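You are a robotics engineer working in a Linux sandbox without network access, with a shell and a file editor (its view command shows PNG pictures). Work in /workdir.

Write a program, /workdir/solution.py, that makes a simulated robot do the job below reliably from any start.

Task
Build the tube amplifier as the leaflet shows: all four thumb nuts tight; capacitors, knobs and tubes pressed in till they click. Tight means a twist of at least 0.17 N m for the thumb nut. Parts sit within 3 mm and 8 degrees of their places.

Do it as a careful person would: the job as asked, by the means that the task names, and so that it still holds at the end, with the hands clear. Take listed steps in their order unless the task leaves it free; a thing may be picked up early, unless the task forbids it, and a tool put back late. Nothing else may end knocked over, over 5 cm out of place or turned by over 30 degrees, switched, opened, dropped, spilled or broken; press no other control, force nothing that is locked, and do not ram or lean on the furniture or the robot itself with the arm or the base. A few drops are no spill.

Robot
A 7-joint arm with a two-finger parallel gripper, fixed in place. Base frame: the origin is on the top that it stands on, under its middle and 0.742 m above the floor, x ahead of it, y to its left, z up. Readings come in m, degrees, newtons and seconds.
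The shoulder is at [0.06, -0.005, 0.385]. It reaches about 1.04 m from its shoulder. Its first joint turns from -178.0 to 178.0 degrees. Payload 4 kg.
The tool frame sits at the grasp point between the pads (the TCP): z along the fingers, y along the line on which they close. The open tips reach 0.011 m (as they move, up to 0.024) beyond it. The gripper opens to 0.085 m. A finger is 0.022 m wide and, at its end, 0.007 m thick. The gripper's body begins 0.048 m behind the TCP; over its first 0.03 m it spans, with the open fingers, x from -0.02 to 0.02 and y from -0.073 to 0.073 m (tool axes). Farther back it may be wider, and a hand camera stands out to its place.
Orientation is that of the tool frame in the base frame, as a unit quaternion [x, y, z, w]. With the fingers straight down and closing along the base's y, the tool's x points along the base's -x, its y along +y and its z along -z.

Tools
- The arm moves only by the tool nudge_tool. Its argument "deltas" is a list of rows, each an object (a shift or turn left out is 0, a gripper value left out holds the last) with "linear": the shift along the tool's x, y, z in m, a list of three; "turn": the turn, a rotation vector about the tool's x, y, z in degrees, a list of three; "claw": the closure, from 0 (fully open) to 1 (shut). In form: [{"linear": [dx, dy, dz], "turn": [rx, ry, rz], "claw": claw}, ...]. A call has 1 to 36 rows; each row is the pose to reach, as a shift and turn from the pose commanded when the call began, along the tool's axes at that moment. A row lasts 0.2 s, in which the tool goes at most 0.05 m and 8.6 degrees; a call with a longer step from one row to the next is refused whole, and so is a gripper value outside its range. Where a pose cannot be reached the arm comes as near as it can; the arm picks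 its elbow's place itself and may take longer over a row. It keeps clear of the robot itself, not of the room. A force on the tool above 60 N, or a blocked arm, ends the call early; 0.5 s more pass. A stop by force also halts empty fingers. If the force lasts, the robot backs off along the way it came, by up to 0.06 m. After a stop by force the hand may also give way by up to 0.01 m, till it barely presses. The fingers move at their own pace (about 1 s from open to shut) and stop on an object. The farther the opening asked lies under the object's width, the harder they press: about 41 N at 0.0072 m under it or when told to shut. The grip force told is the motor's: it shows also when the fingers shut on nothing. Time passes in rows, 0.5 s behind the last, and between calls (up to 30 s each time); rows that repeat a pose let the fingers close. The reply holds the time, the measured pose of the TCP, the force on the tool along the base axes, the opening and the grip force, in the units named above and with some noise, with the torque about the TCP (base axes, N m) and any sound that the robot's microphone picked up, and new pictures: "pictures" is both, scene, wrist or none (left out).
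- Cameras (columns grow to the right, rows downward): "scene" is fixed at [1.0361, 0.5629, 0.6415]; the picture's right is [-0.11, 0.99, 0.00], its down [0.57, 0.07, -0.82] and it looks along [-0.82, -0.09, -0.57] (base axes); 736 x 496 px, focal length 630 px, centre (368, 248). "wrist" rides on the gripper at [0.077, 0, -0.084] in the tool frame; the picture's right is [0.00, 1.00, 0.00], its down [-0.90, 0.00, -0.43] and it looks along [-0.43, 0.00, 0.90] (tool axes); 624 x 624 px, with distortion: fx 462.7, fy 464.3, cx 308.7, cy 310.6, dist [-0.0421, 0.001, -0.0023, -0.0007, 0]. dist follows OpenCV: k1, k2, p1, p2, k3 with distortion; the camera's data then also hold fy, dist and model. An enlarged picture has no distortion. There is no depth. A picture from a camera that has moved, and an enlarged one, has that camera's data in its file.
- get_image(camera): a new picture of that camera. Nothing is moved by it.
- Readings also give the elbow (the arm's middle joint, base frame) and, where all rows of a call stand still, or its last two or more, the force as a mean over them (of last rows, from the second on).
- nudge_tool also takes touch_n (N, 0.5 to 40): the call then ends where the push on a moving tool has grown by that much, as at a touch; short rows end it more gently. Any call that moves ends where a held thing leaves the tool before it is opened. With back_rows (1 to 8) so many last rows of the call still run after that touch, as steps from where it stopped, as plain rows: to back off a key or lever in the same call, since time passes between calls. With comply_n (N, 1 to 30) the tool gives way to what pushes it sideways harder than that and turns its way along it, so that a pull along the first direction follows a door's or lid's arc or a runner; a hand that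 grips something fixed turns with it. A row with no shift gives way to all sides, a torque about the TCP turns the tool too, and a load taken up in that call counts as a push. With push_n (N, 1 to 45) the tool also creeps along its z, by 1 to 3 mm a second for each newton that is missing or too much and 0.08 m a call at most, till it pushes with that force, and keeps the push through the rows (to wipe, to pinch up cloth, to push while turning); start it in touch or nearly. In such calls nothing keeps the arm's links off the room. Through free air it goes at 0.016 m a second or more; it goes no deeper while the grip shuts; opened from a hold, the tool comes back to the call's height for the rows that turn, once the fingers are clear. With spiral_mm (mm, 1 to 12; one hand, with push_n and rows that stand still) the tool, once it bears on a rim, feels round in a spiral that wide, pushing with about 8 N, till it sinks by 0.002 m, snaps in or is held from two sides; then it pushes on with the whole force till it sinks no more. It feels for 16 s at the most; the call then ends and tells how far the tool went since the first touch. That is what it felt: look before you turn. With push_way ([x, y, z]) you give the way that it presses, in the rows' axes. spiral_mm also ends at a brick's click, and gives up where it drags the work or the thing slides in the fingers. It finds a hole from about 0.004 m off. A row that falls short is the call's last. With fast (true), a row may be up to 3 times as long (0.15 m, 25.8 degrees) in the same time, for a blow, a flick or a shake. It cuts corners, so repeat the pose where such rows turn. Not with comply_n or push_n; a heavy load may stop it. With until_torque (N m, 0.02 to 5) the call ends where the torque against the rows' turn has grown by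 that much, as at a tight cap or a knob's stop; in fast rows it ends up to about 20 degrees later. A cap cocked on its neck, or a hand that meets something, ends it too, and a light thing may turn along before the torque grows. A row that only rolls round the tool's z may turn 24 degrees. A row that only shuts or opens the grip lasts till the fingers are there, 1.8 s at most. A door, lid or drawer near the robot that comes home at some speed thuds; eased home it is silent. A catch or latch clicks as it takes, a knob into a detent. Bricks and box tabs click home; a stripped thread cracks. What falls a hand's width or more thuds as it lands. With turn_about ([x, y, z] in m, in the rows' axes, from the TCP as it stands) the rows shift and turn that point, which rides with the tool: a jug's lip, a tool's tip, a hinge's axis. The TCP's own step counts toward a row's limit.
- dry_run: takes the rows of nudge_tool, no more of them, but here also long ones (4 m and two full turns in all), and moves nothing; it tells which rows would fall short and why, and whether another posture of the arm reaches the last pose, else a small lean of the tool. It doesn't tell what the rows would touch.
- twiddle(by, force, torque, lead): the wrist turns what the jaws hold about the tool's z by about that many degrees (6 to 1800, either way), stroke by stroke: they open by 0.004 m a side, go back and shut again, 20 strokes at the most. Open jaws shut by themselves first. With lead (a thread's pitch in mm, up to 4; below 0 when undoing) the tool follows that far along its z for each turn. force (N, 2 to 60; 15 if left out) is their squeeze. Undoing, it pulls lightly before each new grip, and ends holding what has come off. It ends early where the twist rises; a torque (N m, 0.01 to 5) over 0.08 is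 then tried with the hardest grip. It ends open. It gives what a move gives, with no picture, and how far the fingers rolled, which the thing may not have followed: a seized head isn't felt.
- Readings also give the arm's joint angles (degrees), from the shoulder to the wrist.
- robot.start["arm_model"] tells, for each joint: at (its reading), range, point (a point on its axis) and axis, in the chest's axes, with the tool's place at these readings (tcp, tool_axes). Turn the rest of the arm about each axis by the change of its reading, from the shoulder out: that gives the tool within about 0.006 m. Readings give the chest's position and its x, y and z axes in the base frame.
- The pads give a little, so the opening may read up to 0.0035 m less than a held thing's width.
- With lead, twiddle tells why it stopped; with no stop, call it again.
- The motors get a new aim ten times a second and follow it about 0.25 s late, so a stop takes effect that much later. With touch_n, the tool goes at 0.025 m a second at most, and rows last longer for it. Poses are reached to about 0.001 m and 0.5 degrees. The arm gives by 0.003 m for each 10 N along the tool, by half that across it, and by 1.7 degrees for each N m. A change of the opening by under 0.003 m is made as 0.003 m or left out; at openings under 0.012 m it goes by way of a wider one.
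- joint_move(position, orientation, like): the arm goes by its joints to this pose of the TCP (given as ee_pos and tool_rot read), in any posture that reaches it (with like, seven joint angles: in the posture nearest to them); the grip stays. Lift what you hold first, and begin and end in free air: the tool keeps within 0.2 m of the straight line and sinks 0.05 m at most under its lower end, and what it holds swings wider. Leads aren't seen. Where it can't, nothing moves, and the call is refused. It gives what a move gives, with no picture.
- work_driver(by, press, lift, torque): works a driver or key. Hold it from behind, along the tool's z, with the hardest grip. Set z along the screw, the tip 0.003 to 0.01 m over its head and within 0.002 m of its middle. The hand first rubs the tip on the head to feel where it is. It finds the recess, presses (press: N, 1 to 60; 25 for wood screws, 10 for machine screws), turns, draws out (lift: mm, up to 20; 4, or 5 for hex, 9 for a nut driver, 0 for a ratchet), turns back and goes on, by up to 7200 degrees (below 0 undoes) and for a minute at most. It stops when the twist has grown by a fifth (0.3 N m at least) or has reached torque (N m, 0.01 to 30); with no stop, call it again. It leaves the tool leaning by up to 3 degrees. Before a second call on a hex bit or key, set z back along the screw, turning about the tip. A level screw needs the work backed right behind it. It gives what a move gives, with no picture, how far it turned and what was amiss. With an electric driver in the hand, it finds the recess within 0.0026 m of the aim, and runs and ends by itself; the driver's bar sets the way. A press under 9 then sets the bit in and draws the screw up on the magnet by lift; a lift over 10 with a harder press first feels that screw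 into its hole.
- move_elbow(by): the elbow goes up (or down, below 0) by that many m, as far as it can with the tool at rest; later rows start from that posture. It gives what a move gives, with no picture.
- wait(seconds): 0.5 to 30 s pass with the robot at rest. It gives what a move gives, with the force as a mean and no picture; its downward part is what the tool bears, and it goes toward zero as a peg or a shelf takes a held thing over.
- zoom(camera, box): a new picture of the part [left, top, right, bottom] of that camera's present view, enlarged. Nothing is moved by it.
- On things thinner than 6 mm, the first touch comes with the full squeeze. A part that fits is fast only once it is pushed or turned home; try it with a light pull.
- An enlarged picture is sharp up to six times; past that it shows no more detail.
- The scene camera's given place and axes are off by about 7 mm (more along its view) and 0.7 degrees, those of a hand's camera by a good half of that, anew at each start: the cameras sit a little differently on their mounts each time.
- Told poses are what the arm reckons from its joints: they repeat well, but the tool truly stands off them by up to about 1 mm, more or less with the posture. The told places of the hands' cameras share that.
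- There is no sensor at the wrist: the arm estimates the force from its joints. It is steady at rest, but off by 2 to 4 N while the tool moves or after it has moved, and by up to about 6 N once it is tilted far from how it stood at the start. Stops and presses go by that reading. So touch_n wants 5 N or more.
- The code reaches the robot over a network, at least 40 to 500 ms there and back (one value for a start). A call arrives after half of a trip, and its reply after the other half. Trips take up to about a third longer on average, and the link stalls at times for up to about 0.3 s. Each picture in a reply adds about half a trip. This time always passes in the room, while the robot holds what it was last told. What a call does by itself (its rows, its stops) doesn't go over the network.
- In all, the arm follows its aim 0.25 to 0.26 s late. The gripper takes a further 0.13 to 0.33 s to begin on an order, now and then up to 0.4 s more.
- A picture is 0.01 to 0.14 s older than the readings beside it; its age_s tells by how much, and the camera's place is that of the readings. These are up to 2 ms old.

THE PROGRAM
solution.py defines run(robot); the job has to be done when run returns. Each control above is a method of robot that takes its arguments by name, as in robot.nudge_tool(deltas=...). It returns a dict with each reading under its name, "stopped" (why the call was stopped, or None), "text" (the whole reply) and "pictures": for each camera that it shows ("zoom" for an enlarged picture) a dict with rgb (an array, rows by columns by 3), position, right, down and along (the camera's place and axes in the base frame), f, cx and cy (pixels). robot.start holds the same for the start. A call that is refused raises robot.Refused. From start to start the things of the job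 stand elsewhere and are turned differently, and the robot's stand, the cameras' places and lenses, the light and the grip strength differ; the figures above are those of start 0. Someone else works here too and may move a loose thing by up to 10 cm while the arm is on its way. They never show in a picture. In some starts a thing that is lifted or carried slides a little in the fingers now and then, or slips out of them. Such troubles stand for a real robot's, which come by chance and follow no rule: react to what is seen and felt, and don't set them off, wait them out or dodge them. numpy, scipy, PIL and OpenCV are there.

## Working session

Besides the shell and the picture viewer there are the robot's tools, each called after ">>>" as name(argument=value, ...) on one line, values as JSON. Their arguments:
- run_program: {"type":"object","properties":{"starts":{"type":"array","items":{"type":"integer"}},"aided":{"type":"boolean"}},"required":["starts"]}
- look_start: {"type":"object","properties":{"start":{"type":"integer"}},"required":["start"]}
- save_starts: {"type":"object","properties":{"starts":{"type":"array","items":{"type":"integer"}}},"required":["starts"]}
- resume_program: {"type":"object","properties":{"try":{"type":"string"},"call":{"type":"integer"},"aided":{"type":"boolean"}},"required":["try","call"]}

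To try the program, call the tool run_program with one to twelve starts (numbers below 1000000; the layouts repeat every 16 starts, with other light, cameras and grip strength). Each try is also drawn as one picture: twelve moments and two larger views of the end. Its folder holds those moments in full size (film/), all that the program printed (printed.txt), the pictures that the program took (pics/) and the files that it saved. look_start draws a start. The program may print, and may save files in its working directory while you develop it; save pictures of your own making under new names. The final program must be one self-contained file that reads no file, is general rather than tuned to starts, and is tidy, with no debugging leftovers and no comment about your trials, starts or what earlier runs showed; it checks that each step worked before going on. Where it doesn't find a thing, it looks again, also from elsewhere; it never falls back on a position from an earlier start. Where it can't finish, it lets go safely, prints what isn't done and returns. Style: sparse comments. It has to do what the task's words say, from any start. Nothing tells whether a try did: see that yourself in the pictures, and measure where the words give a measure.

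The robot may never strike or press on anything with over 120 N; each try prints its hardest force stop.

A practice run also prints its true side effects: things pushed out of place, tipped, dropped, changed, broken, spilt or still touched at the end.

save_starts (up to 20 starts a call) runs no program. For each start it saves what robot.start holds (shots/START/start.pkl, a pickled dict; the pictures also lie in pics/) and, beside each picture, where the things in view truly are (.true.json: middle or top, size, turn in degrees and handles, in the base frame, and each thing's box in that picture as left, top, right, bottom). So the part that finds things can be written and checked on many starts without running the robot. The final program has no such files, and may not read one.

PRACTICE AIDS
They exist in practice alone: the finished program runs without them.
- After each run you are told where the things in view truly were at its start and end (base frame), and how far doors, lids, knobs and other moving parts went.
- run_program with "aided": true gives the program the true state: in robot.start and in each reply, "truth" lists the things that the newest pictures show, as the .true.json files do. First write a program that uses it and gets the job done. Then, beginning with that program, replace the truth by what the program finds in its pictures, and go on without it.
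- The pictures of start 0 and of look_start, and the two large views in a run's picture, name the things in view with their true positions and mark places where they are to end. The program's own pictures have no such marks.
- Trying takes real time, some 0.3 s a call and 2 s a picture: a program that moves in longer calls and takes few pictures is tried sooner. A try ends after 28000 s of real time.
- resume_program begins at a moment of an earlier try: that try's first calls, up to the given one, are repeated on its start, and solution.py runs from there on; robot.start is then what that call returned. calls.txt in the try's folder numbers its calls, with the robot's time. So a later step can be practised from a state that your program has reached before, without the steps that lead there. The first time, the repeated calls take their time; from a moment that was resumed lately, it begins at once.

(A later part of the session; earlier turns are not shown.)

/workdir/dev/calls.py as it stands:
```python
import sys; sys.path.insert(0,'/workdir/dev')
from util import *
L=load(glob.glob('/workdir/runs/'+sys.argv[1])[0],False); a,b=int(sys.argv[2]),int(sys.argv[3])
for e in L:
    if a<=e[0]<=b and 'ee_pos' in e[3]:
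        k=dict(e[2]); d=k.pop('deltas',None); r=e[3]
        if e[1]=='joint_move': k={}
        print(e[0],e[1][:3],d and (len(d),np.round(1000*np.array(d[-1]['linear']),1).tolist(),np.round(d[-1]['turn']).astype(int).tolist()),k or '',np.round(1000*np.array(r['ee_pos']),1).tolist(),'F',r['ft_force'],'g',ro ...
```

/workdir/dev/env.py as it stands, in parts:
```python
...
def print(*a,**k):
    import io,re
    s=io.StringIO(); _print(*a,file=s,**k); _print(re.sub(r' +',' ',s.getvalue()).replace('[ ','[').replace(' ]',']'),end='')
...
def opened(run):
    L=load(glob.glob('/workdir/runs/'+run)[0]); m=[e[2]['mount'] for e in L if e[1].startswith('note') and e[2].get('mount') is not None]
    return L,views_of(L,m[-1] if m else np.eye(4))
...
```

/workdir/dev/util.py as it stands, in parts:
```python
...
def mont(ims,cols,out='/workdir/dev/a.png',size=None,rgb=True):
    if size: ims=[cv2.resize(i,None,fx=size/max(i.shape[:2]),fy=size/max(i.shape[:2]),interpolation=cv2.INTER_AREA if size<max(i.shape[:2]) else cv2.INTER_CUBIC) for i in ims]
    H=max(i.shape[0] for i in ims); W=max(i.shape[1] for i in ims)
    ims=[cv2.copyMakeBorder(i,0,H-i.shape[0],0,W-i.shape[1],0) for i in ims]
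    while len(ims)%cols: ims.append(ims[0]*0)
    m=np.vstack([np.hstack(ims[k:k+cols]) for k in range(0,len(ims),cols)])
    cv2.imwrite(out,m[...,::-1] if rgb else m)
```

```bash
cd /workdir; cat src/50_handling.py src/55_fitting.py; cat dev/inj.py dev/b.sh
```

```text
# ---------------------------------------------------------------- handling

FOUND = 0.58
AROUND = [(x, y, 0, 0, 0, 0) for x, y in ((3, 0), (-3, 0), (0, 3), (0, -3))]


def top_evidence(view, palette, shape, T):
    """Above 0 where the end that the view shows says that T has the part the right way round."""
    facing = unit(view.eye - T[:3, 3]) @ T[:3, 2]
    middle, around = (view.project(apply(T, rim(0, 0, radius, np.sign(facing) * shape.half)[0])) for radius in (2, 6))
    if abs(facing) < 0.25 or not view.shows(around).all():
        return 0.0
    middle, around = sample(view.rgb, middle), sample(view.rgb, around)
    if shape is CAPACITOR:
        return facing * (1 - 2 * palette.likeness(shape, middle).mean())
    return facing * np.clip(1 + (tones(middle)[2].mean() - tones(around)[2].mean()) / 0.15, -2, 1)


def spot_slab(bench, thing, views, half):
    """Finds the board or the plate in the views, flat on the mat or else at any tilt; tells whether it did."""
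    point = np.r_[thing.T[:2, 3], bench.mat[2, 3]]
    T, share = match_slab(bench, views, thing.shape, point, half, [thing])
    if share < 0.85:
        T, share = max((T, share + 0.05), match_slab(bench, views, thing.shape, point + 20 * Z, half, [thing], True),
                       key=lambda fit: fit[1])
    print('inspect', thing.shape.name, round(share, 2), where(bench, T))  #D
    if share > 0.6:
        thing.T = T
    return share > 0.6


def inspect(bench, thing):
    """Takes a close look at a loose thing; tells whether it is still there."""
    shape, point, axis = thing.shape, thing.T[:3, 3], thing.T[:3, 2]
    if shape not in COUNTS:
        return spot_slab(bench, thing, close_views(bench, point, None, flanks(bench, point), [thing]), 260)
    sides = flanks(bench, point) if abs(axis[2]) > 0.7 else [Z + 0.6 * axis, Z - 0.6 * axis]
    views = close_views(bench, point, 30 + shape.half, sides, [thing])
    score, T = match_near(bench, views, shape, apply(thing.T, shape.core * Z), 10 + shape.half / 2, [thing])
    print('inspect', shape.name, round(score, 2), T is not None and where(bench, T), end=' ')  #D
    if score < 0.65 * SURE[shape]:
        return False
    if shape in (CAPACITOR, KNOB):
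        up = sum(top_evidence(view, bench.palette, shape, T) for view in views)
    else:
        up = 1 if shape is TUBE else T[2, 2]
    print('up', round(up, 2), off(bench, shape, T))  #D
    thing.T = T if up > 0 else T @ turned(180 * X)
    return True


def close_in(arm, goal, point, way, distances):
    """Nears goal along a way, in stages that take out the lag at a point of the tool; tells whether it touched."""
    lag = np.zeros(3)
    for distance in distances:
        stop = shifted(goal, -distance * way)
        if arm.follow(arm.line(arm.aim, shifted(stop, lag), 5 if distance > 5 else 2, 3), touch_n=9):
            return True
        lag += 0.7 * (apply(stop, point) - apply(arm.pose, point))
    print('  lag', (apply(stop, point) - apply(arm.pose, point)).round(1), end=' ')  #D
    return False


def take(bench, thing, move):
    arm, shape = bench.arm, thing.shape
    small = shape in COUNTS
    thing.failed.append((move.width, move.pitch))
    bench.travel(move.take @ BACK, move.gap, move.take)
    view = bench.picture(thing.T[:3, 3], small and shape.half + 20)
    R.note('take', shape=shape.name, T=thing.T)  #D
    T, share = search_pose([view], shape, thing.T, [2, 2, not small, 3 * small, 3 * small, 3], AROUND, bench.obstacles(thing))
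    print('  take', move.pitch, round(move.cost, 1), round(share, 2), (T - thing.T)[:2, 3], end=' ')  #D
    if share < FOUND:
        raise Trouble(f"the {shape.name} is not where it was")
    tool, thing.T = shifted(move.take, (T - thing.T)[:3, 3]), T
    if close_in(arm, tool, tip_reach(move.gap) * Z, tool[:3, 2], (26, 16, 4, 0)):
        raise Trouble(f"the fingers do not get round the {shape.name}")
    arm.follow([arm.aim], 0)
    print('gap', round(arm.gap, 1), arm.reply['finger_force'], arm.force)  #D
    if abs(arm.gap + 1 - move.width) > 3.5:
        arm.follow([arm.aim], move.gap)
        raise Trouble(f"the fingers have missed the {shape.name}")
    bench.held, bench.grip = thing, inverse(arm.pose) @ tool @ move.grip
    bench.grip[1, 3] = move.grip[1, 3]
    if small or thing.rest is None or not bench.on_plinth(thing):
        thing.rest = tool @ move.grip
    if arm.follow(arm.line(arm.aim, shifted(arm.aim, LIFT), 4), touch_n=12 if small else 20):
        raise Trouble(f"the {shape.name} does not come up")
    if check_grip(bench) > 5:
        raise Trouble(f"the {shape.name} slides in the fingers")


def check_grip(bench):
    """Sees how the held thing sits in the fingers; returns how far it has slid."""
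    arm, shape, old = bench.arm, bench.held.shape, bench.grip
    if arm.gap < 6:
        raise Trouble(f"the {shape.name} has slipped out")
    view = bench.picture((arm.pose @ old)[:3, 3], shape in COUNTS and shape.half + 16)
    R.note('grip', shape=shape.name, grip=old, mount=bench.mount)  #D
    down = -unit(view.tool[2, :3] * [1, 0, 1])
    starts = [np.r_[far * rot(side * Y) @ down, turn * Y] for side, turn in ((0, 0), (-40, 0), (40, 0), (0, -12), (0, 12))
              for far in (4, 8, 12, 16, 0, -4) if far or turn]
    T, share = search_pose([view], shape, view.tool @ old, [2, 0.5, 1.5, 1, 5, 1], starts, view.blinds, view.tool[:3, :3])
    new = inverse(view.tool) @ T  #D
    print('  grip', round(share, 2), (new - old)[:3, 3].round(1), rotvec(new[:3, :3] @ old[:3, :3].T).round(1), off(bench, shape, T))  #D
    if share < FOUND:
        raise Trouble(f"the {shape.name} does not sit in the fingers as it should")
    bench.grip = inverse(view.tool) @ T
    return norm((bench.grip - old)[:3, 3])


def aimed(bench, tool, place):
    """The tool's pose, near the given one, that has the held thing at the place."""
    if bench.held.shape in COUNTS:
        now = (tool @ bench.grip)[:3, :3]
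        place = pose(place[:3, 3], rot(swing(now[:, 2], place[:3, 2])) @ now)
    return place @ inverse(bench.grip)


def sink(arm, depth, step, force=9):
    return arm.follow(arm.line(arm.aim, shifted(arm.aim, -depth * Z), step), touch_n=force)


def let_go(bench):
    arm, thing = bench.arm, bench.held
    thing.T, bench.held = arm.pose @ bench.grip, None
    arm.follow([arm.aim], arm.gap + 8)


def back_off(arm):
    arm.follow(arm.line(arm.aim, arm.aim @ BACK, 10))


def put_down(bench, move):
    arm, place = bench.arm, move.leave @ move.grip
    bench.travel(shifted(move.leave, 40 * Z), beyond=move.leave)
    with contextlib.suppress(Trouble):
        check_grip(bench)
    goal = aimed(bench, move.leave, place)
    if not close_in(arm, goal, bench.grip[:3, 3], -Z, (20, 14, 4)):
        sink(arm, 12, 0.6, 6)
    print('  put', (arm.pose - goal)[:3, 3], where(bench, place))  #D
    bench.held.failed.pop()
    let_go(bench)
    back_off(arm)


def free_hand(bench):
    """Gets the hand empty and clear after a mishap; what it still holds goes back to where it came from."""
    arm, thing = bench.arm, bench.held
    if thing and arm.gap > 6:
        back = thing.rest @ inverse(bench.grip)
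        if norm((back - arm.pose)[:2, 3]) > 20:
            arm.follow(arm.line(arm.aim, shifted(arm.aim, 50 * Z), 3), touch_n=25)
            with contextlib.suppress(Trouble):
                bench.travel(shifted(back, 45 * Z), beyond=back)
    if thing and arm.gap > 6:
        sink(arm, arm.pose[2, 3] - bench.mat[2, 3] + 10, 2, 7)
        let_go(bench)
    elif thing:
        thing.T, bench.held = arm.pose @ bench.grip, None
        thing.T[2, 3] = bench.ground(thing.T[:3, 3]) + 10
    back_off(arm)


def seek(bench, thing):
    """Looks for a thing that is gone from its place: nearby at first, then all over the bench."""
    shape, point = thing.shape, thing.T[:3, 3]
    out = unit((point - bench.arm.shoulder) * [1, 1, 0])
    if shape in COUNTS:
        bench.things.remove(thing)
    known, views = len(bench.things), []
    for sides in (flanks(bench, point), [Z + 0.35 * out, Z - 0.45 * out], None):
        views += close_views(bench, point, None, sides, [thing], 360) if sides else overview(bench)
        R.note('seek', count=len(views), point=point, shape=shape.name); save(bench, f'seek{R.n}')  #D
        if shape in COUNTS:
            add_parts(bench, views, shape, atop=True)
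        if len(bench.things) > known or shape not in COUNTS and spot_slab(bench, thing, views, 260 if sides else 580):
            break
    for found in bench.things[known:]:
        found.failed = thing.failed


def shove(bench, thing):
    """Pushes or rolls a part along with a finger tip."""
    arm = bench.arm
    thing.failed.append(None)
    gap, tool, along, shift = plan_shove(bench, thing)
    thing.failed[-1] = (gap, along)
    bench.travel(shifted(tool, 3 * LIFT), gap, tool)
    touched = close_in(arm, tool, tip_reach(gap) * Z, -Z, (26, 12, 4, 0))
    stopped = arm.follow(arm.line(arm.aim, shifted(arm.aim, shift), 2), touch_n=14)
    print('PUSH', thing.shape.name, round(gap), touched, stopped, (arm.pose - tool)[:3, 3].round(1), shift.round(1), R.n)  #D
    arm.follow(arm.line(arm.aim, shifted(arm.aim, 3 * LIFT), 8))
    thing.T = pushed(thing.T, along, 0.6 * (arm.pose - tool)[:3, 3] * [1, 1, 0])


def fetch(bench, step, place):
    """Takes a loose part in a grip that can bring it to the place, if need be by way of other grips or a push."""
    shape = step.shape

    def plan(thing):
        return plan_move(bench, thing, [place], step.steepest, 0.05)

    def bother(thing):
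        return 12 * len(thing.failed) + (plan(thing) or [20])[0] - 100 * bench.on_plinth(thing)

    for turn in range(12):
        if not bench.loose(shape):
            add_parts(bench, overview(bench), shape, atop=True)
        loose = bench.loose(shape)
        if not loose:
            raise Trouble(f"no {shape.name} is to be seen")
        thing = min(loose, key=bother) if loose[1:] else loose[0]
        if not inspect(bench, thing):
            thing.failed.append(None)
            seek(bench, thing)
            continue
        direct, detour = plan(thing), None
        if shape in COUNTS and (not direct or direct.cost > 9 + 2 * turn):
            detour = plan_regrasp(bench, thing)
        if direct and (not detour or direct.cost < detour.cost + 5):
            take(bench, thing, direct)
            return direct
        if detour:
            take(bench, thing, detour)
            put_down(bench, detour)
        elif shape in COUNTS:
            shove(bench, thing)
        else:
            break
    raise Trouble(f"there is no way to grip the {shape.name}")


# ---------------------------------------------------------------- building

def move_plinth(bench, T):
    change = T @ inverse(bench.things[0].T)
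    for thing in bench.built():
        thing.T = change @ thing.T


def sight_plinth(bench):
    """Finds what is built so far by its topmost big part, in case it has been moved."""
    plinth, top = bench.things[0], [thing for thing in bench.built() if thing.shape not in COUNTS][-1]
    point = top.T[:3, 3]
    views = close_views(bench, point, None, flanks(bench, point), bench.built(), 330)
    T, share = match_slab(bench, views, top.shape, point, 280, bench.built())
    if top is plinth and T[:3, 0] @ top.T[:3, 0] < 0:
        T = T @ turned(180 * Z)
    print('plinth', round(share, 2), where(bench, T), (T - top.T)[:3, 3])  #D
    if share > 0.6 and norm(apply(T - top.T, top.shape.skin)).max() > 3:
        move_plinth(bench, T @ inverse(top.T) @ plinth.T)


def sight_studs(bench):
    """Finds the plinth's place to a fraction of a mm by its studs."""
    plinth = bench.things[0]
    whole = bench.look(apply(plinth.T, 50 * Z), 270, without=bench.built())
    T, _ = fit_pose([whole], PLINTH, plinth.T, [4, 4, 0, 0, 0, 2], [5, 3, 2])
    tips = [pose([x, y, 74]) for x, y in STUDS]
    views = [bench.picture(apply(T @ tip, -4 * Z), 20) for tip in tips]
    for reaches in ([3, 2, 1.5], [1, 0.6]):
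        sights = [(view, *seen_outline(view, STUD, T @ tip),
                   lambda x, back=view.back, tip=tip: back @ nudged(T, x) @ tip) for view, tip in zip(views, tips)]
        x, share = fit_edges(sights, [3, 3, 0, 0, 0, 2], reaches)
        T = nudged(T, x)
    print('studs', round(share, 2), (T - plinth.T)[:3, 3], off(bench, PLINTH, T))  #D
    if share < 0.7:
        raise Trouble("the studs are not where they were")
    move_plinth(bench, T)


def sight_mark(bench, step, spot):
    """Looks past the held part at its stud, ring, shaft or socket; returns how far that is from where it was."""
    arm, start, expected = bench.arm, bench.arm.aim, bench.things[0].T @ pose([*spot, step.top])
    blinds = hand_blinds(arm.gap) + placed(step.shape.solids, bench.grip)
    stops = shifted(start, np.array([far * rot(side * Z) @ X for far in (12, 25, 45) for side in range(0, 360, 45)]))
    free = (clearance(stops, bench.body(), bench.obstacles()) > 10) & (strain(arm.posture(stops)) < 100)

    def shown(tool):
        points = apply(inverse(tool) @ expected, step.mark.skin)
        framed = angle_between(points - LENS[:3, 3], LENS[:3, 2]) < 32
        return min(np.mean(framed & ~hidden(points, LENS[:3, 3], blinds)), 0.5) - norm((tool - start)[:3, 3]) / 200

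    stop = max([start, *stops[free]], key=shown)
    bench.glide([stop])
    view = bench.picture(expected[:3, 3], 22)
    R.note('mark', shape=step.mark.name, T=expected, mount=bench.mount)  #D
    bench.glide([start])
    T, share = search_pose([view], step.mark, expected, [2, 2, 0, 0, 0, 0], AROUND, placed(blinds, view.tool))
    print('  mark', round(share, 2), (T - expected)[:2, 3], norm((stop - start)[:3, 3]).round(), round(shown(stop), 2))  #D
    if share < FOUND:
        raise Trouble(f"the {step.mark.name} is not where it was")
    return (T - expected)[:3, 3]


def line_up(bench, step, spot, move):
    """Brings the held part to just over its mark; returns its place at home and the tool's pose for that."""
    small = step.shape in COUNTS
    foot = step.shape.half if small else 0
    entry = step.top - step.home + foot
    place = bench.things[0].T @ pose([*spot, step.home])
    goal = aimed(bench, move.leave, place)
    bench.travel(shifted(goal, (entry + 35) * Z), beyond=goal)
    check_grip(bench)
    if small:
        place = shifted(place, sight_mark(bench, step, spot))
    goal = aimed(bench, goal, place)
    if close_in(bench.arm, shifted(goal, entry * Z), apply(bench.grip, -foot * Z), -Z, (14, 8, 4.5, 2)):
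        raise Trouble("something is in the way")
    return place, goal


def slide_on(bench, goal, slack):
    """Lowers the held part till it is about home; where it catches, it feels round for the way."""
    arm = bench.arm
    for _ in range(4):
        if not sink(arm, 6, 0.6):
            sink(arm, (arm.aim - goal)[2, 3] + 7, 1.2)
        brief(arm, goal)  #D
        if (arm.pose - goal)[2, 3] < slack:
            return
        arm.follow([arm.aim] * 2, push_n=9, spiral_mm=4, push_way=(-arm.aim[2, :3]).tolist())
        brief(arm, goal)  #D
        arm.follow(arm.line(arm.aim, shifted(arm.aim, arm.force * GIVE), 3))
        arm.aim = arm.pose
    raise Trouble(f"the {bench.held.shape.name} does not go on")


def hover(bench, thing, point, gap):
    """Brings the upright hand over a point of a part, rolled to where it has room; returns its pose at the point."""
    arm = bench.arm
    tools = pose(point, rot(np.arange(0, 360, 10)[:, None] * Z) @ DOWN)
    cost = (reach_cost(arm, tools) + room_cost(tools, [gap], bench.obstacles(thing), LIFT)
            + angle_between(tools[:, :3, 0], arm.pose[:3, 0]) / 200)
    tool = tools[cost.argmin()]
    bench.travel(shifted(tool, 30 * Z), gap, tool)
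    return tool


def press_home(bench, thing):
    """Presses on a part with the shut finger tips, ever harder, till it clicks."""
    arm = bench.arm
    tool = hover(bench, thing, apply(thing.T, (thing.shape.half + tip_reach(0)) * Z), 0)
    if not close_in(arm, tool, tip_reach(0) * Z, -Z, (14, 8)):
        sink(arm, 16, 0.8, 7)
    brief(arm, tool)  #D
    touch = arm.aim
    for force in (14, 22, 30, 38, 45, 51, 54):
        if arm.clicked or (arm.pose - tool)[2, 3] < -5:
            break
        arm.follow(arm.line(arm.aim, shifted(arm.aim, (arm.force - force * Z) * GIVE), 1))
    brief(arm, tool)  #D
    arm.follow([*arm.line(arm.aim, touch, 3), *arm.line(touch, shifted(touch, 45 * Z), 10)])
    if not arm.clicked:
        raise Trouble(f"the {thing.shape.name} does not click")


def screw_down(bench, thing):
    """Turns a nut that sits on its stud till it takes the twist asked for, or the fingers slip twice at nearly that."""
    arm, slips, tight = bench.arm, [], False
    point = hover(bench, thing, apply(thing.T, (tip_reach(24) - 1) * Z), 33)[:3, 3]
    for _ in range(7):
        level = pose(point, rot(swing(arm.pose[:3, 2], -Z)) @ arm.pose[:3, :3])
        if close_in(arm, level, tip_reach(24) * Z, -Z, (14, 1, 0) if arm.pose[2, 3] > point[2] + 14 else (1, 0)):
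            raise Trouble("the fingers do not get round the thumb nut")
        stopped = arm.read(bench.robot.twiddle(by=1800, lead=1, torque=0.28))["stopped"] or ""
        arm.aim = arm.pose
        brief(arm, thing.T)  #D
        slips += [float(twist) for twist in re.findall(r"at about ([\d.]+) N m", stopped)]
        tight = "torque asked for" in stopped or sum(twist >= 0.21 for twist in slips) >= 2
        if tight or len(slips) > 2 or stopped and "N m" not in stopped:
            break
    back_off(arm)
    if not tight:
        raise Trouble("the thumb nut does not get tight")


def sits(bench, thing, place, slack):
    """Looks whether a part stands straight at its place, at most slack too high."""
    shape, point = thing.shape, place[:3, 3]
    views = close_views(bench, point, shape.half + 15 if shape in COUNTS else None, flanks(bench, point), [thing], 220)
    R.note('after', shape=shape.name, T=place)  #D
    starts = [(0, 0, rise, 0, 0, 0) for rise in (3, 6)]
    T, share = search_pose(views, shape, place, [1, 1, 3, 2, 2, 1], starts, bench.obstacles(thing))
    off_by, tilt = T[:3, 3] - point, angle_between(T[:3, 2], Z)
    print('  seat', round(share, 2), off_by.round(1), tilt.round(1), 'home', off(bench, shape, place))  #D
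    return share > 0.5 and norm(off_by[:2]) < 3.5 and abs(off_by[2]) < slack and tilt < (7 if shape in COUNTS else 1.5)


def bring(bench, step, spot):
    """Takes a loose part to the spot and lets go of it as deep as it goes without force."""
    if step.shape not in COUNTS and not bench.on_plinth(bench.loose(step.shape)[0]):
        sight_studs(bench)
    move = fetch(bench, step, bench.things[0].T @ pose([*spot, step.home]))
    thing, bench.arm.clicked = bench.held, False
    place, goal = line_up(bench, step, spot, move)
    slide_on(bench, goal, step.slack)
    let_go(bench)
    back_off(bench.arm)
    thing.T = place
    return thing


def fit_part(bench, step, spot):
    shape, place = step.shape, bench.things[0].T @ pose([*spot, step.home])
    near = [thing for thing in bench.loose(shape) if norm((thing.T - place)[:2, 3]) < 5]
    if near and sits(bench, near[0], place, step.slack + 1):
        thing = near[0]
        thing.T = place
    else:
        thing = bring(bench, step, spot)
    if shape is NUT:
        screw_down(bench, thing)
    elif shape in (CAPACITOR, KNOB, TUBE) and not bench.arm.clicked:
        press_home(bench, thing)
    if not sits(bench, thing, thing.T, 2.5):
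        raise Trouble(f"the {shape.name} does not sit as it should")
    thing.fitted = True


def build(bench, jobs):
    """Does the jobs in their order and strikes them off; gives up after six mishaps with one of them."""
    mishaps, astray = 0, None
    while jobs and mishaps < 6:
        step, spot = jobs[0]
        print('==', step.shape.name, spot, 't', bench.arm.reply['time'])  #D
        bench.arm.read(bench.robot.wait(seconds=0.5)); save(bench, str(len(jobs)) + 'abcdefg'[:mishaps])  #D
        try:
            if astray and not inspect(bench, astray):
                seek(bench, astray)
            if mishaps:
                sight_plinth(bench)
            fit_part(bench, step, spot)
            jobs.pop(0)
            mishaps, astray = 0, None
        except (Trouble, bench.robot.Refused) as trouble:
            print("TROUBLE", R.n, end=' ')  #D
            print(f"{step.shape.name}: {trouble}")
            mishaps, astray = mishaps + 1, bench.held
            free_hand(bench)


def run(robot):
    bench = Bench(robot)
    jobs = [(step, spot) for step in STEPS for spot in step.spots]
    for attempt in range(3):
        try:
            survey(bench, attempt)
        except Trouble as trouble:
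            print(f"survey: {trouble}")
        else:
            build(bench, jobs)
            with contextlib.suppress(Trouble):
                bench.look(bench.things[0].T[:3, 3], 450)
            break
    print("Not done: " + ", ".join(step.shape.name for step, _ in jobs) if jobs else "The amplifier is built.")
# injected slips: each kind of part is let go once on its way; nuts are not screwed down
_glide=Bench.glide; _done=set(); _rng=None
def glide(s,stops,gap=None):
    global _rng
    arm=s.arm; _rng=_rng or np.random.default_rng(int(s.robot.start['pictures']['wrist']['rgb'].sum()))
    if s.held and len(stops)==3 and s.held.shape not in _done and (s.held.shape not in COUNTS or _rng.random()<.6):
        _done.add(s.held.shape)
        P=[T for a,b in zip([arm.aim,*stops],stops) for T in arm.line(a,b)]; k=int(_rng.uniform(.15,1)*len(P))+1; P=P[:k+2]
        arm.follow(P,[None]*(len(P)-3)+[arm.gap+6]*3); arm.follow([arm.aim],0); print('INJECT',s.held.shape.name,where(s,arm.pose@s.grip),R.n)
        raise Trouble('injected')
    return _glide(s,stops,gap)
Bench.glide=glide
def screw_down(b,t): t.T=shifted(t.T,6.3*Z)
#!/bin/bash
# dev build: b.sh [experiment.py]
cd /workdir; cat src/*.py dev/logger.py $1 dev/tail.py > solution.py; python3 -m py_compile solution.py && python3 -m pyflakes solution.py 2>/dev/null | grep -v "redefinition\|imported but" ; n=$(ls -d runs/* | tail -1 | cut -c6-8); mkdir -p bak; cp solution.py bak/sol_after_$n.py
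```

```bash
cd /workdir; ls runs/029_start78 runs/029_start78/film; tail -30 runs/029_start78/out.txt | cut -c1-220; python3 dev/calls.py 029_start78 55 79 200; cat dev/env.py dev/logger.py dev/tail.py dev/res.sh dev/fake.py
```

```text
runs/029_start78:
calls.txt
film
film.png
log.pkl
out.txt
pics
printed.txt
solution.py

runs/029_start78/film:
00_0s.png
01_13s.png
02_18s.png
03_32s.png
04_44s.png
05_77s.png
06_89s.png
07_96s.png
08_108s.png
09_120s.png
10_130s.png
11_143s.png
== circuit board (0, 0) t 85.3
STATE 17 call 39
studs 0.91 [-0.25 0.12 -0.] ERR[0. 0.8 -0.2] 0.4
inspect circuit board 0.99 [-260.2 59.9 0.] t0 h0.0
 take 0 0.5 1.0 [0.2 -0.32]  lag [0. -0. 0.4] gap 25.9 33.7 [1.4 1.4 0.]
 grip 0.99 [-0.3 -0. 0.2] [-0.1 -0.1 0.1] ERR[-0.2 -0.2 0.] 0.2
INJECT circuit board [23.8 -3.9 108.2] t0 h0.8 60
TROUBLE 60 circuit board: injected
== circuit board (0, 0) t 116.9
STATE 17a call 62
inspect circuit board 0.99 [-56.6 6.1 54.5] t31 h-91.2
plinth 0.93 [36. 245.8 -0.] t0 h-0.0 [-39.53 246.07 -0.]
TROUBLE 70 circuit board: no place to look from
== circuit board (0, 0) t 131.5
STATE 17ab call 72
plinth 0.0 [36. 245.8 -0.] t0 h-12.3 [0. 0. 0.]
TROUBLE 72 circuit board: no place to look from
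== circuit board (0, 0) t 134.4
STATE 17abc call 74
plinth 0.0 [36. 245.8 -0.] t0 h-12.3 [0. 0. 0.]
TROUBLE 74 circuit board: no place to look from
== circuit board (0, 0) t 137.4
STATE 17abcd call 76
plinth 0.0 [36. 245.8 -0.] t0 h-12.3 [0. 0. 0.]
TROUBLE 76 circuit board: no place to look from
== circuit board (0, 0) t 140.4
STATE 17abcde call 78
plinth 0.0 [36. 245.8 -0.] t0 h-12.3 [0. 0. 0.]
TROUBLE 78 circuit board: no place to look from
Not done: circuit board, capacitor, capacitor, spacer, spacer, spacer, spacer, cover plate, thumb nut, thumb nut, thumb nut, thumb nut, knob, knob, knob, tube, tube
55 nud (3, [0.0, -0.2, 4.1], [0, 0, 0]) {'touch_n': 9} [76.3, 426.1, 33.3] F [-1.0, 1.7, 0.5] g 36.0  
56 nud (1, [0.0, 0.0, 0.0], [0, 0, 0])  [76.8, 426.1, 33.4] F [1.4, 1.4, 0.0] g 25.9  
57 nud (4, [0.0, 0.0, -16.0], [0, 0, 0]) {'touch_n': 20} [76.3, 426.1, 49.7] F [-1.7, 2.3, -1.6] g 25.9  
59 nud (10, [-62.4, 284.2, -91.4], [0, 0, -1])  [366.2, 424.6, 142.0] F [-1.3, 1.1, 0.0] g 32.4  
60 nud (1, [0.0, 0.0, 0.0], [0, 0, 0])  [367.1, 424.9, 141.7] F [-1.1, 1.4, 0.1] g 0.0  
61 nud (5, [0.0, 0.0, -45.0], [0, 0, 0])  [366.7, 424.1, 186.8] F [-0.1, 1.4, -1.5] g 0.0  
62 wai None {'seconds': 0.5} [366.6, 424.3, 186.3] F [-0.1, 1.3, -1.6] g 0.0  
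63 nud (8, [0.0, -34.3, -86.0], [-13, 0, -9])  [333.2, 416.0, 272.1] F [-1.9, 1.4, -0.6] g 84.8  
65 nud (14, [-51.6, 31.0, 17.5], [15, 10, 107])  [383.4, 380.9, 263.3] F [-1.3, 2.3, 0.4] g 84.8  
67 nud (2, [45.9, 12.4, 54.0], [-5, -8, -2])  [436.6, 389.9, 215.2] F [-1.4, 1.7, -1.4] g 84.8  
69 nud (13, [-107.0, -142.2, 47.4], [-25, -14, -98])  [306.8, 520.0, 197.3] F [0.7, 0.5, -0.7] g 84.8  
71 nud (5, [0.0, 0.0, -45.0], [0, 0, 0])  [298.2, 527.6, 241.1] F [-0.8, 1.7, -1.8] g 84.8  
72 wai None {'seconds': 0.5} [298.4, 527.5, 240.6] F [-0.8, 1.7, -1.7] g 84.8  
73 nud (5, [0.0, 0.0, -45.0], [0, 0, 0])  [289.4, 535.3, 284.5] F [-0.3, 2.0, -1.9] g 84.8  
74 wai None {'seconds': 0.5} [290.0, 535.1, 283.5] F [-0.5, 2.1, -1.7] g 84.8  
75 nud (5, [0.0, 0.0, -45.0], [0, 0, 0])  [281.2, 542.9, 327.8] F [-0.1, 2.4, -1.8] g 84.8  
76 wai None {'seconds': 0.5} [281.1, 543.0, 327.3] F [-0.1, 2.2, -1.8] g 84.8  
77 nud (5, [0.0, 0.0, -45.0], [0, 0, 0])  [272.3, 550.7, 371.1] F [0.1, 1.9, -1.3] g 84.8  
78 wai None {'seconds': 0.5} [272.3, 550.9, 370.6] F [-0.2, 1.5, -1.1] g 84.8  
79 nud (5, [0.0, 0.0, -45.0], [0, 0, 0])  [263.4, 558.4, 414.3] F [0.2, 1.1, -1.7] g 84.8  
import glob,sys
sys.path.insert(0,'/workdir/dev')
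from util import *
exec(compile(''.join(open(f).read() for f in sorted(glob.glob('/workdir/src/*.py'))),'ALL','exec'))
def true_pose(r,name,k=0):
    t=[t for t in r['truth'] if name in t['name']][k]
    return pose(1000*np.r_[t['centre'][:2],t['foot_top_z'][0]],rot(t['yaw']*Z))
def draw(view,pts,img=None,k=1,col=(255,0,0)):
    if img is None: img=cv2.resize(view.rgb,None,fx=k,fy=k,interpolation=cv2.INTER_CUBIC)
    for p in (view.project(pts)+.5)*k-.5:
        if np.abs(p).max()<1e4: cv2.circle(img,(int(p[0]*16),int(p[1]*16)),14,col,-1,cv2.LINE_AA,4)
    return img
def views_of(L,mount=np.eye(4)):
    """call number -> View with finger masks"""
    V={}; gap=85
    for e in L:
        if 'finger_gap' in e[3]: gap=min(85,1000*e[3]['finger_gap'])
        if e[1]=='zoom' and e[2]['camera']=='wrist':
            v=View(e[3]['pictures']['zoom'],mount); v.tool=v.told@inverse(LENS); v.blinds=placed(hand_blinds(gap),v.tool); v.gap=gap; v.n=e[0]
            for s in v.blinds: v.cover(s.corners(1))
            V[e[0]]=v
    return V
def notes(L,name): return [(e[0],e[2]) for e in L if e[1]=='note:'+name]
def sets(pat=('012_*','013_*','014_*','015_*')):
    for run in sorted(sum((glob.glob('/workdir/runs/'+p) for p in pat),[])):
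        L=load(run); c=notes(L,'calib')
        if not c: continue
        k,c=c[0]; import os
        if not os.path.exists(run+'/cal.pkl'):
            views=[v for i,v in views_of(L,c['mount']).items() if i<=k][-5:]
            pickle.dump(fit_mount(views,c['board'],c['mount']),open(run+'/cal.pkl','wb'))
        if run.split('/')[-1]<'014': c['M']=c['M']@pose([0,10,0])
        c['board'],c['mount'],c['share']=pickle.load(open(run+'/cal.pkl','rb'))
        yield run.split('start')[-1],L,c,views_of(L,c['mount'])
_print=print
def print(*a,**k):
    import io,re
    s=io.StringIO(); _print(*a,file=s,**k); _print(re.sub(r' +',' ',s.getvalue()).replace('[ ','[').replace(' ]',']'),end='')
def wire(view,solids,img,k=1,col=(255,0,0)):
    for s in solids:
        if s.is_round:
            a=np.linspace(0,2*np.pi,25); lines=[np.c_[np.cos(a),np.sin(a),0*a+z] for z in (-1,1)]+[np.linspace([np.cos(t),np.sin(t),-1],[np.cos(t),np.sin(t),1],30) for t in a[::3]]*int(s.half[2]>100)
        else:
            C=np.array(list(itertools.product((-1,1),repeat=3))); lines=[np.linspace(a,b,12) for a in C for b in C if (b-a).sum()==2 and np.abs(b-a).sum()==2]
        for l in lines:
            P=apply(s.T,l*s.half); P=P[(P-view.eye)@view.pose[:3,2]>30]
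            if len(P)>1: cv2.polylines(img,[(((view.project(P)+.5)*k-.5)*16).astype(np.int32)],False,col,1,cv2.LINE_AA,4)
    return img
KIND={'brass spacer':SPACER,'capacitor':CAPACITOR,'thumb nut':NUT,'control knob':KNOB,'amplifier tube':TUBE}
def closes(L,V):
    G={}
    for n,k in notes(L,'close'): G.setdefault(str(k['t']),(k['t'],[]))[1].append(V[n])
    return list(G.values())
def crop(v,c,half,size=300,pts=None,txt=''):
    s=v.scale(c); k=size/(2*half*s); p=v.project(c)
    M=np.array([[k,0,size/2-k*p[0]],[0,k,size/2-k*p[1]]]); im=cv2.warpAffine(v.rgb,M,(size,size),flags=cv2.INTER_CUBIC)
    if pts is not None:
        for q in v.project(pts)@M[:,:2].T+M[:,2]: cv2.circle(im,(int(q[0]*16),int(q[1]*16)),12,(255,0,0),-1,cv2.LINE_AA,4)
    cv2.putText(im,txt,(2,12),0,.45,(255,0,255),1); return im
def opened(run):
    L=load(glob.glob('/workdir/runs/'+run)[0]); m=[e[2]['mount'] for e in L if e[1].startswith('note') and e[2].get('mount') is not None]
    return L,views_of(L,m[-1] if m else np.eye(4))
def over(v,shape,T,half=22,size=400,txt=''):
    return crop(v,T[:3,3],half,size,apply(T,seen_outline(v,shape,T,v.blinds)[0]),f'{v.n} {txt}')

import pickle, time
np.set_printoptions(precision=2, suppress=True, linewidth=170)
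class Logged:
    def __init__(s, robot):
        s._r = robot; s.start = robot.start; s.Refused = robot.Refused; s.n = 0
        s.f = open('log.pkl', 'wb'); s.put('start', {}, robot.start)
    def put(s, name, kw, r):
        r = dict(r)
        if r.get('pictures'):
            r['pictures'] = {k: {**v, 'rgb': cv2.imencode('.png', v['rgb'])[1]} for k, v in r['pictures'].items()}
        pickle.dump((s.n, name, kw, r), s.f); s.f.flush()
    def note(s, name, **kw):
        pickle.dump((s.n, 'note:' + name, kw, {}), s.f); s.f.flush()
    def __getattr__(s, name):
        fn = getattr(s._r, name)
        def call(**kw):
            s.n += 1
            r = fn(**kw); s.put(name, kw, r); s.last = r; return r
        return call
def true_frame(robot):
    d = robot.start['truth']
    b=[t for t in d if 'board' in t['name']][0]; p=[t for t in d if 'plate' in t['name']][0]
    v=np.subtract(p['centre'],b['centre']); a=np.degrees(np.arctan2(v[1],v[0])-np.arctan2(-55,530))
    R=rot(a*Z)
    return pose(1000*np.r_[b['centre'][:2],b['foot_top_z'][0]]-R@[-260,60,0],R)
def where(b,T):
    P=inverse(b.mat)@T
    return f"{P[:3,3].round(1)} t{angle_between(P[:3,2],Z):.0f} h{heading(P[:3,2] if abs(P[2,2])<.99 else P[:3,0]):.1f}"
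def off(b,shape,T):
    d=[t for t in R.last.get('truth') or [] if shape.name.split()[-1] in t['name']]
    if not d: return ''
    P=[1000*np.array(t['centre'] if shape in COUNTS else [*t['centre'][:2],t['foot_top_z'][0]]) for t in d]
    k=np.argmin(norm(P-T[:3,3])); e=T[:3,3]-P[k]
    return f"ERR{e.round(1)}"+('' if shape in COUNTS else f" {(heading(T[:3,0])-d[k]['yaw']+90)%180-90:.1f}") if norm(e)<25 else 'ERR?'
def save(b,name):
    R.note('state',label=name,start={k:v for k,v in b.robot.start.items() if k!='pictures'}|{'pictures':{'wrist':{**b.robot.start['pictures']['wrist'],'rgb':np.zeros((624,624,0),np.uint8)}}},mount=b.mount,mat=b.mat,pal=vars(b.palette),aim=b.arm.aim,grip=b.grip,
           held=b.things.index(b.held) if b.held else None,things=[{**vars(t),'shape':t.shape.name} for t in b.things])
    print('STATE',name,'call',R.n)
def restore(robot,run,name):
    import glob
    f=open(glob.glob(f'/workdir/runs/{run}')[0]+'/log.pkl','rb')
    while True:
        e=pickle.load(f)
        if e[1]=='note:state' and e[2]['label']==name: break
    s=e[2]; now=robot.start; robot.start=s['start']; b=Bench(robot); b.unknown=[]; R.n=e[0]
    b.arm.read(now if 'ee_pos' in now else robot.wait(seconds=.5)); b.arm.aim=s['aim']
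    b.mount,b.mat,b.grip=s['mount'],s['mat'],s['grip']; b.palette=Palette.__new__(Palette); vars(b.palette).update(s['pal'])
    S={x.name:x for x in (PLINTH,BOARD,PLATE,*COUNTS)}
    for t in s['things']:
        b.things.append(Thing(S[t['shape']],t['T'])); vars(b.things[-1]).update({**t,'shape':S[t['shape']]})
    if s['held'] is not None: b.held=b.things[s['held']]
    return b

_out = open('out.txt', 'w')
def print(*a, **k):
    import builtins, re, io
    s = io.StringIO(); builtins.print(*a, file=s, **k)
    _out.write(re.sub(r' +', ' ', s.getvalue()).replace('[ ', '[').replace(' ]', ']')); _out.flush()

def brief(arm,goal):
    t=arm.reply['text'].split('\n'); t=[l[:400] for l in t if not l.startswith(('time','ee_pos','tool_rot','ft_','finger','joint','elbow','chest','mean f'))]
    print('   >',(arm.pose-goal)[:3,3].round(1),'F',arm.force,'T',arm.reply['ft_torque'],round(arm.gap,1),'|'.join(t).replace('; the commanded pose now lies on the row\'s line, as far along as the tool got','').replace('the force on the tool changed by as much as was asked','touch'))
def tr(b,name,p):
    b.picture(p,30); d=[t for t in R.last['truth'] if name in t['name']]; print('   truth',[((1000*np.array(t['centre'])-p).round(1),t['tilt'],t['yaw']) for t in sorted(d,key=lambda t:norm(1000*np.array(t['centre'])-p))[:1]]); R.note('after')

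_run = run
def run(robot):
    import traceback
    global R
    R = Logged(robot)
    try: _run(R)
    except Exception: print(traceback.format_exc())
#!/bin/bash
# res.sh RUN LABEL NJOBS_LEFT [python statements]
cat > /workdir/dev/r.py <<EOF
def run(robot):
    b=restore(robot,'$1','$2'); arm=b.arm; b.things[0].fitted=True
    jobs=[(step, spot) for step in STEPS for spot in step.spots][-$3:]
    $4
    build(b,jobs); print('left',len(jobs))
EOF
/workdir/dev/b.sh dev/r.py
# kinematic stand-in for the robot, to shake out bugs offline
from env import *
exec(open('/workdir/dev/logger.py').read().split('_out =')[0])
class Fake:
    class Refused(Exception): pass
    def __init__(s,n):
        s.start=pickle.load(open(f'/workdir/shots/{n}/start.pkl','rb')); s.r=dict(s.start); s.a=Arm(s); s.jm=0
        s.start['truth']=json.load(open(f'/workdir/shots/{n}/pics/000_scene.true.json'))['things']
    def put(s,T,q,dt):
        r=s.r=dict(s.r); r.update({'ee_pos':T[:3,3]/1000,'tool_rot':Rotation.from_matrix(T[:3,:3]).as_quat(),'joint angles':q,'time':r['time']+dt,'stopped':None,'text':''}); s.a.read(r); return r
    def nudge_tool(s,deltas,**k):
        P=[s.a.pose@pose(1000*np.array(d['linear']),rot(d['turn'])) for d in deltas]
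        for a,b in zip([s.a.pose]+P,P): assert norm((a-b)[:3,3])<50 and norm(rotvec(a[:3,:3].T@b[:3,:3]))<8.6
        r=s.put(P[-1],s.a.track(s.a.joints,np.repeat(P,2,0))[-1],.7+.2*len(P))
        if 'claw' in deltas[-1]: r['finger_gap']=.0853*(1-deltas[-1]['claw'])
        return r
    def joint_move(s,position,orientation,like):
        s.jm+=1
        return s.put(pose(1000*np.array(position),Rotation.from_quat(orientation).as_matrix()),np.array(like),1+np.abs(like-s.a.joints).max()/21)
class R: last={}; note=staticmethod(lambda *a,**k:0)
def bench_of(run,name):
    import pickle as pk
    f=Fake(0); f.start=[e for e in load(glob.glob('/workdir/runs/'+run)[0],False) if e[1]=='note:state' and e[2]['label']==name][0][2]['start']; f.r=dict(f.start); f.a=Arm(f)
    b=restore(f,run,name); L=load(glob.glob('/workdir/runs/'+run)[0],False)
    last=[e[3] for e in L if 'ee_pos' in e[3] and e[0]<=R.n][-1]; b.arm.read(last); f.a.read(last); b.arm.aim=b.arm.pose
    return b
```

```bash
cd /workdir; cat dev/util.py | head -60; cat > dev/t.py <<'EOF'
from env import *
ims=[]
for run,n in (('029_start78',[64,66]),('029_start84',None),('029_start86',None),('029_start82',None),('029_start89',None)):
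    L,V=opened(run)
    print(run,[k for k in V][-12:])
EOF
python3 dev/t.py; for s in 84 86; do echo; sed -n '/INJECT/,$p' runs/029_start$s/out.txt | cut -c1-200; done
```

```text
import pickle,cv2,glob,numpy as np,json
np.set_printoptions(precision=2, suppress=True, linewidth=170)
def load(run,pics=True):
    if isinstance(run,int): run=glob.glob(f'/workdir/runs/{run:03d}_*')[0]
    f=open(run+'/log.pkl','rb'); L=[]
    while True:
        try: e=pickle.load(f)
        except (EOFError,pickle.UnpicklingError): return L
        if pics:
            for v in (e[3].get('pictures') or {}).values(): v['rgb']=cv2.imdecode(v['rgb'],1)
        L.append(e)
def mont(ims,cols,out='/workdir/dev/a.png',size=None,rgb=True):
    if size: ims=[cv2.resize(i,None,fx=size/max(i.shape[:2]),fy=size/max(i.shape[:2]),interpolation=cv2.INTER_AREA if size<max(i.shape[:2]) else cv2.INTER_CUBIC) for i in ims]
    H=max(i.shape[0] for i in ims); W=max(i.shape[1] for i in ims)
    ims=[cv2.copyMakeBorder(i,0,H-i.shape[0],0,W-i.shape[1],0) for i in ims]
    while len(ims)%cols: ims.append(ims[0]*0)
    m=np.vstack([np.hstack(ims[k:k+cols]) for k in range(0,len(ims),cols)])
    cv2.imwrite(out,m[...,::-1] if rgb else m)
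029_start78 [42, 43, 44, 45, 47, 49, 51, 58, 64, 66, 68, 70]
029_start84 [142, 144, 146, 148, 150, 152, 154, 156, 158, 160, 162, 165]
029_start86 [249, 251, 255, 257, 259, 260, 261, 262, 263, 265, 267, 270]
029_start82 [845, 849, 851, 853, 855, 857, 859, 861, 863, 865, 867, 869]
029_start89 [789, 793, 795, 797, 799, 801, 803, 805, 807, 809, 811, 813]

INJECT circuit board [2. -8.1 108.5] t0 h0.2 64
TROUBLE 64 circuit board: injected
== circuit board (0, 0) t 136.0
STATE 17a call 66
inspect circuit board 0.57 [65.5 216.6 9.1] t20 h-85.4
STATE seek74 call 74
inspect circuit board 1.0 [-84.5 178.7 340.3] t12 h159.1
plinth 1.0 [-76.2 213.5 -0.] t0 h0.5 [-26.42 234.84 0.]
inspect circuit board 0.66 [-114.3 219.2 -0.] t0 h0.6
TROUBLE 82 circuit board: there is no way to grip the circuit board
== circuit board (0, 0) t 166.2
STATE 17ab call 84
plinth 0.0 [-76.2 213.5 -0.] t0 h12.7 [0. 0. 0.]
STATE noway84 call 84
look there is no free way
inspect circuit board 0.05 [-114.3 219.2 0.] t0 h12.7
STATE noway84 call 84
look there is no free way
STATE seek84 call 84
inspect circuit board 0.05 [-114.3 219.2 0.] t0 h12.7
STATE seek84 call 84
inspect circuit board 0.05 [-114.3 219.2 0.] t0 h12.7
STATE seek102 call 102
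inspect circuit board 0.94 [-56.9 2.5 54.5] t31 h-87.3
inspect circuit board 1.0 [-106.7 196.7 0.] t0 h0.2
TROUBLE 106 circuit board: there is no way to grip the circuit board
== circuit board (0, 0) t 206.1
STATE 17abc call 108
STATE noway108 call 108
look there is no free way
plinth 0.0 [-76.2 213.5 -0.] t0 h12.7 [0. 0. 0.]
inspect circuit board 0.05 [-106.7 196.7 0.] t0 h12.7
look the arm stopped on its way (stopped in row 13: the arm was blocked (forearm on something outside); the commanded pose is now the measured one)
STATE seek109 call 109
inspect circuit board 0.05 [-106.7 196.7 0.] t0 h12.7
STATE seek109 call 109
inspect circuit board 0.05 [-106.7 196.7 0.] t0 h12.7
STATE seek127 call 127
inspect circuit board 0.94 [-56.9 2.5 54.4] t31 h-87.3
inspect circuit board 0.64 [-24.9 128.7 150.] t34 h110.3
TROUBLE 131 circuit board: there is no way to grip the circuit board
== circuit board (0, 0) t 252.2
STATE 17abcd call 133
STATE noway133 call 133
look there is no free way
plinth 0.0 [-76.2 213.5 -0.] t0 h12.7 [0. 0. 0.]
inspect circuit board 0.72 [-109.5 219.4 -0.] t0 h0.6
TROUBLE 137 circuit board: there is no way to grip the circuit board
== circuit board (0, 0) t 262.4
STATE 17abcde call 139
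plinth 0.0 [-76.2 213.5 -0.] t0 h12.7 [0. 0. 0.]
STATE noway139 call 139
look there is no free way
inspect circuit board 0.05 [-109.5 219.4 -0.] t0 h12.7
look the arm stopped on its way (stopped in row 19: the arm was blocked; the commanded pose is now the measured one)
STATE seek140 call 140
inspect circuit board 0.05 [-109.5 219.4 -0.] t0 h12.7
STATE seek140 call 140
inspect circuit board 0.05 [-109.5 219.4 -0.] t0 h12.7
STATE seek158 call 158
inspect circuit board 0.94 [-56.9 2.5 53.9] t30 h-87.2
inspect circuit board 0.98 [-56.8 2.7 54.2] t30 h-86.9
TROUBLE 162 circuit board: there is no way to grip the circuit board
Not done: circuit board, capacitor, capacitor, spacer, spacer, spacer, spacer, cover plate, thumb nut, thumb nut, thumb nut, thumb nut, knob, knob, knob, tube, tube

INJECT circuit board [-76. 10. 102.] t0 h0.2 64
TROUBLE 64 circuit board: injected
== circuit board (0, 0) t 148.5
STATE 17a call 68
inspect circuit board 0.98 [-115.3 4.2 52.3] t32 h-163.2
plinth 0.97 [0.1 -9.8 -0.] t0 h0.1 [-0.18 0.36 -0.]
inspect circuit board 0.42 [-317.3 -211.7 -0.] t0 h-11.7
STATE seek84 call 84
inspect circuit board 0.64 [-113.9 212.3 -0.] t0 h-0.4
inspect circuit board 0.05 [-113.9 212.3 -0.] t0 h4.6
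STATE noway84 call 84
look there is no free way
STATE seek84 call 84
inspect circuit board 0.05 [-113.9 212.3 -0.] t0 h4.6
STATE seek84 call 84
inspect circuit board 0.05 [-113.9 212.3 -0.] t0 h4.6
STATE seek102 call 102
inspect circuit board 0.98 [-115.3 3.9 52.7] t32 h-163.5
inspect circuit board 0.5 [-72.7 213. -0.] t0 h0.1
STATE seek110 call 110
inspect circuit board 0.62 [-113.1 212.7 -0.] t0 h0.0
inspect circuit board 0.05 [-113.1 212.7 -0.] t0 h4.6
STATE noway110 call 110
look there is no free way
STATE seek110 call 110
inspect circuit board 0.05 [-113.1 212.7 -0.] t0 h4.6
STATE seek110 call 110
inspect circuit board 0.05 [-113.1 212.7 -0.] t0 h4.6
STATE seek128 call 128
inspect circuit board 0.97 [-115.4 4. 52.9] t32 h-163.5
inspect circuit board 0.63 [-72.3 212.6 -0.] t0 h-0.1
TROUBLE 132 circuit board: there is no way to grip the circuit board
== circuit board (0, 0) t 280.3
STATE 17ab call 134
plinth 0.75 [0.3 -9.7 -0.] t0 h0.1 [-0.01 0.39 -0.]
studs 0.82 [0.03 0.21 -0.] ERR[-0.2 -0.5 0.3] 0.5
inspect circuit board 0.05 [-72.3 212.6 -0.] t0 h4.6
STATE seek144 call 144
inspect circuit board 0.05 [-72.3 212.6 -0.] t0 h4.6
STATE seek144 call 144
inspect circuit board 0.05 [-72.3 212.6 -0.] t0 h4.6
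 JOINTS 1 [-1. 40. -0. 70. -5. 50. 14.] STATE seek162 call 162
inspect circuit board 0.98 [-115.5 4. 52.9] t32 h-163.5
inspect circuit board 0.5 [-310.5 -204.5 -0.] t0 h-7.5
STATE seek170 call 170
inspect circuit board 0.55 [-113.4 214.9 -0.] t0 h-1.0
STATE seek174 call 174
inspect circuit board 0.98 [-115.5 3.9 52.8] t32 h-163.4
inspect circuit board 0.98 [-115.3 4.2 52.7] t32 h-163.3
 take 20 4.0 0.97 [0.51 0.3]  lag [0.4 -0.1 -0.1] gap 26.0 32.0 [-3.2 -1.7 1.4]
 grip 0.98 [0. 0. 0.3] [-0.1 0.4 -0.2] ERR?
TROUBLE 188 circuit board: the arm stopped on its way (stopped in row 4: the held thing left the tool; the commanded pose is now the measured one)
== circuit board (0, 0) t 378.4
STATE 17abc call 190
inspect circuit board 0.63 [42. 215.5 -0.] t0 h0.9
plinth 0.77 [0.2 -9.8 -0.] t0 h0.1 [-0.13 0.13 -0.]
studs 0.82 [0.06 0.09 0.] ERR[-0.1 -0.4 0.3] 0.5
inspect circuit board 0.05 [42. 215.5 0.] t0 h4.6
STATE seek204 call 204
inspect circuit board 0.05 [42. 215.5 0.] t0 h4.6
STATE seek204 call 204
inspect circuit board 0.05 [42. 215.5 0.] t0 h4.6
STATE seek222 call 222
inspect circuit board 0.97 [-96.9 0.2 54.1] t31 h-85.6
inspect circuit board 1.0 [-331.4 -163.8 -29.9] t47 h171.6
TROUBLE 226 circuit board: there is no way to grip the circuit board
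== circuit board (0, 0) t 443.8
STATE 17abcd call 228
plinth 0.76 [0.3 -9.8 -0.] t0 h0.2 [-0.08 -0.02 0.]
studs 0.84 [-0.27 -0.1 -0.] ERR[-0.4 -0.5 0.3] 0.5
inspect circuit board 0.05 [-331.4 -163.8 -0.] t0 h4.6
STATE seek247 call 247
inspect circuit board 0.91 [-102.6 10.8 10.3] t31 h-36.5
inspect circuit board 1.0 [-149.6 146.7 216.9] t86 h165.9
TROUBLE 251 circuit board: there is no way to grip the circuit board
== circuit board (0, 0) t 489.2
STATE 17abcde call 253
plinth 0.77 [0.3 -9.7 -0.] t0 h0.1 [0.15 0.19 -0.]
studs 0.83 [0.37 0.04 -0.] ERR[0. -0.4 0.3] 0.5
inspect circuit board 0.68 [-119.2 226. -0.] t0 h0.0
TROUBLE 267 circuit board: there is no way to grip the circuit board
Not done: circuit board, capacitor, capacitor, spacer, spacer, spacer, spacer, cover plate, thumb nut, thumb nut, thumb nut, thumb nut, knob, knob, knob, tube, tube
```

```bash
cd /workdir; cat > dev/t.py <<'EOF'
from env import *
ims=[]
for run,ns in (('029_start78',[64,66,68,70]),('029_start84',[68,70,76,78]),('029_start86',[70,72,78,80])):
    L,V=opened(run)
    for n in ns:
        n=min(V,key=lambda k:abs(k-n)); im=V[n].rgb.copy(); cv2.putText(im,f'{run} {n}',(5,20),0,.7,(255,0,255),2); ims.append(im)
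mont(ims,4,size=450)
EOF
python3 dev/t.py
```

```text
(no output)
```

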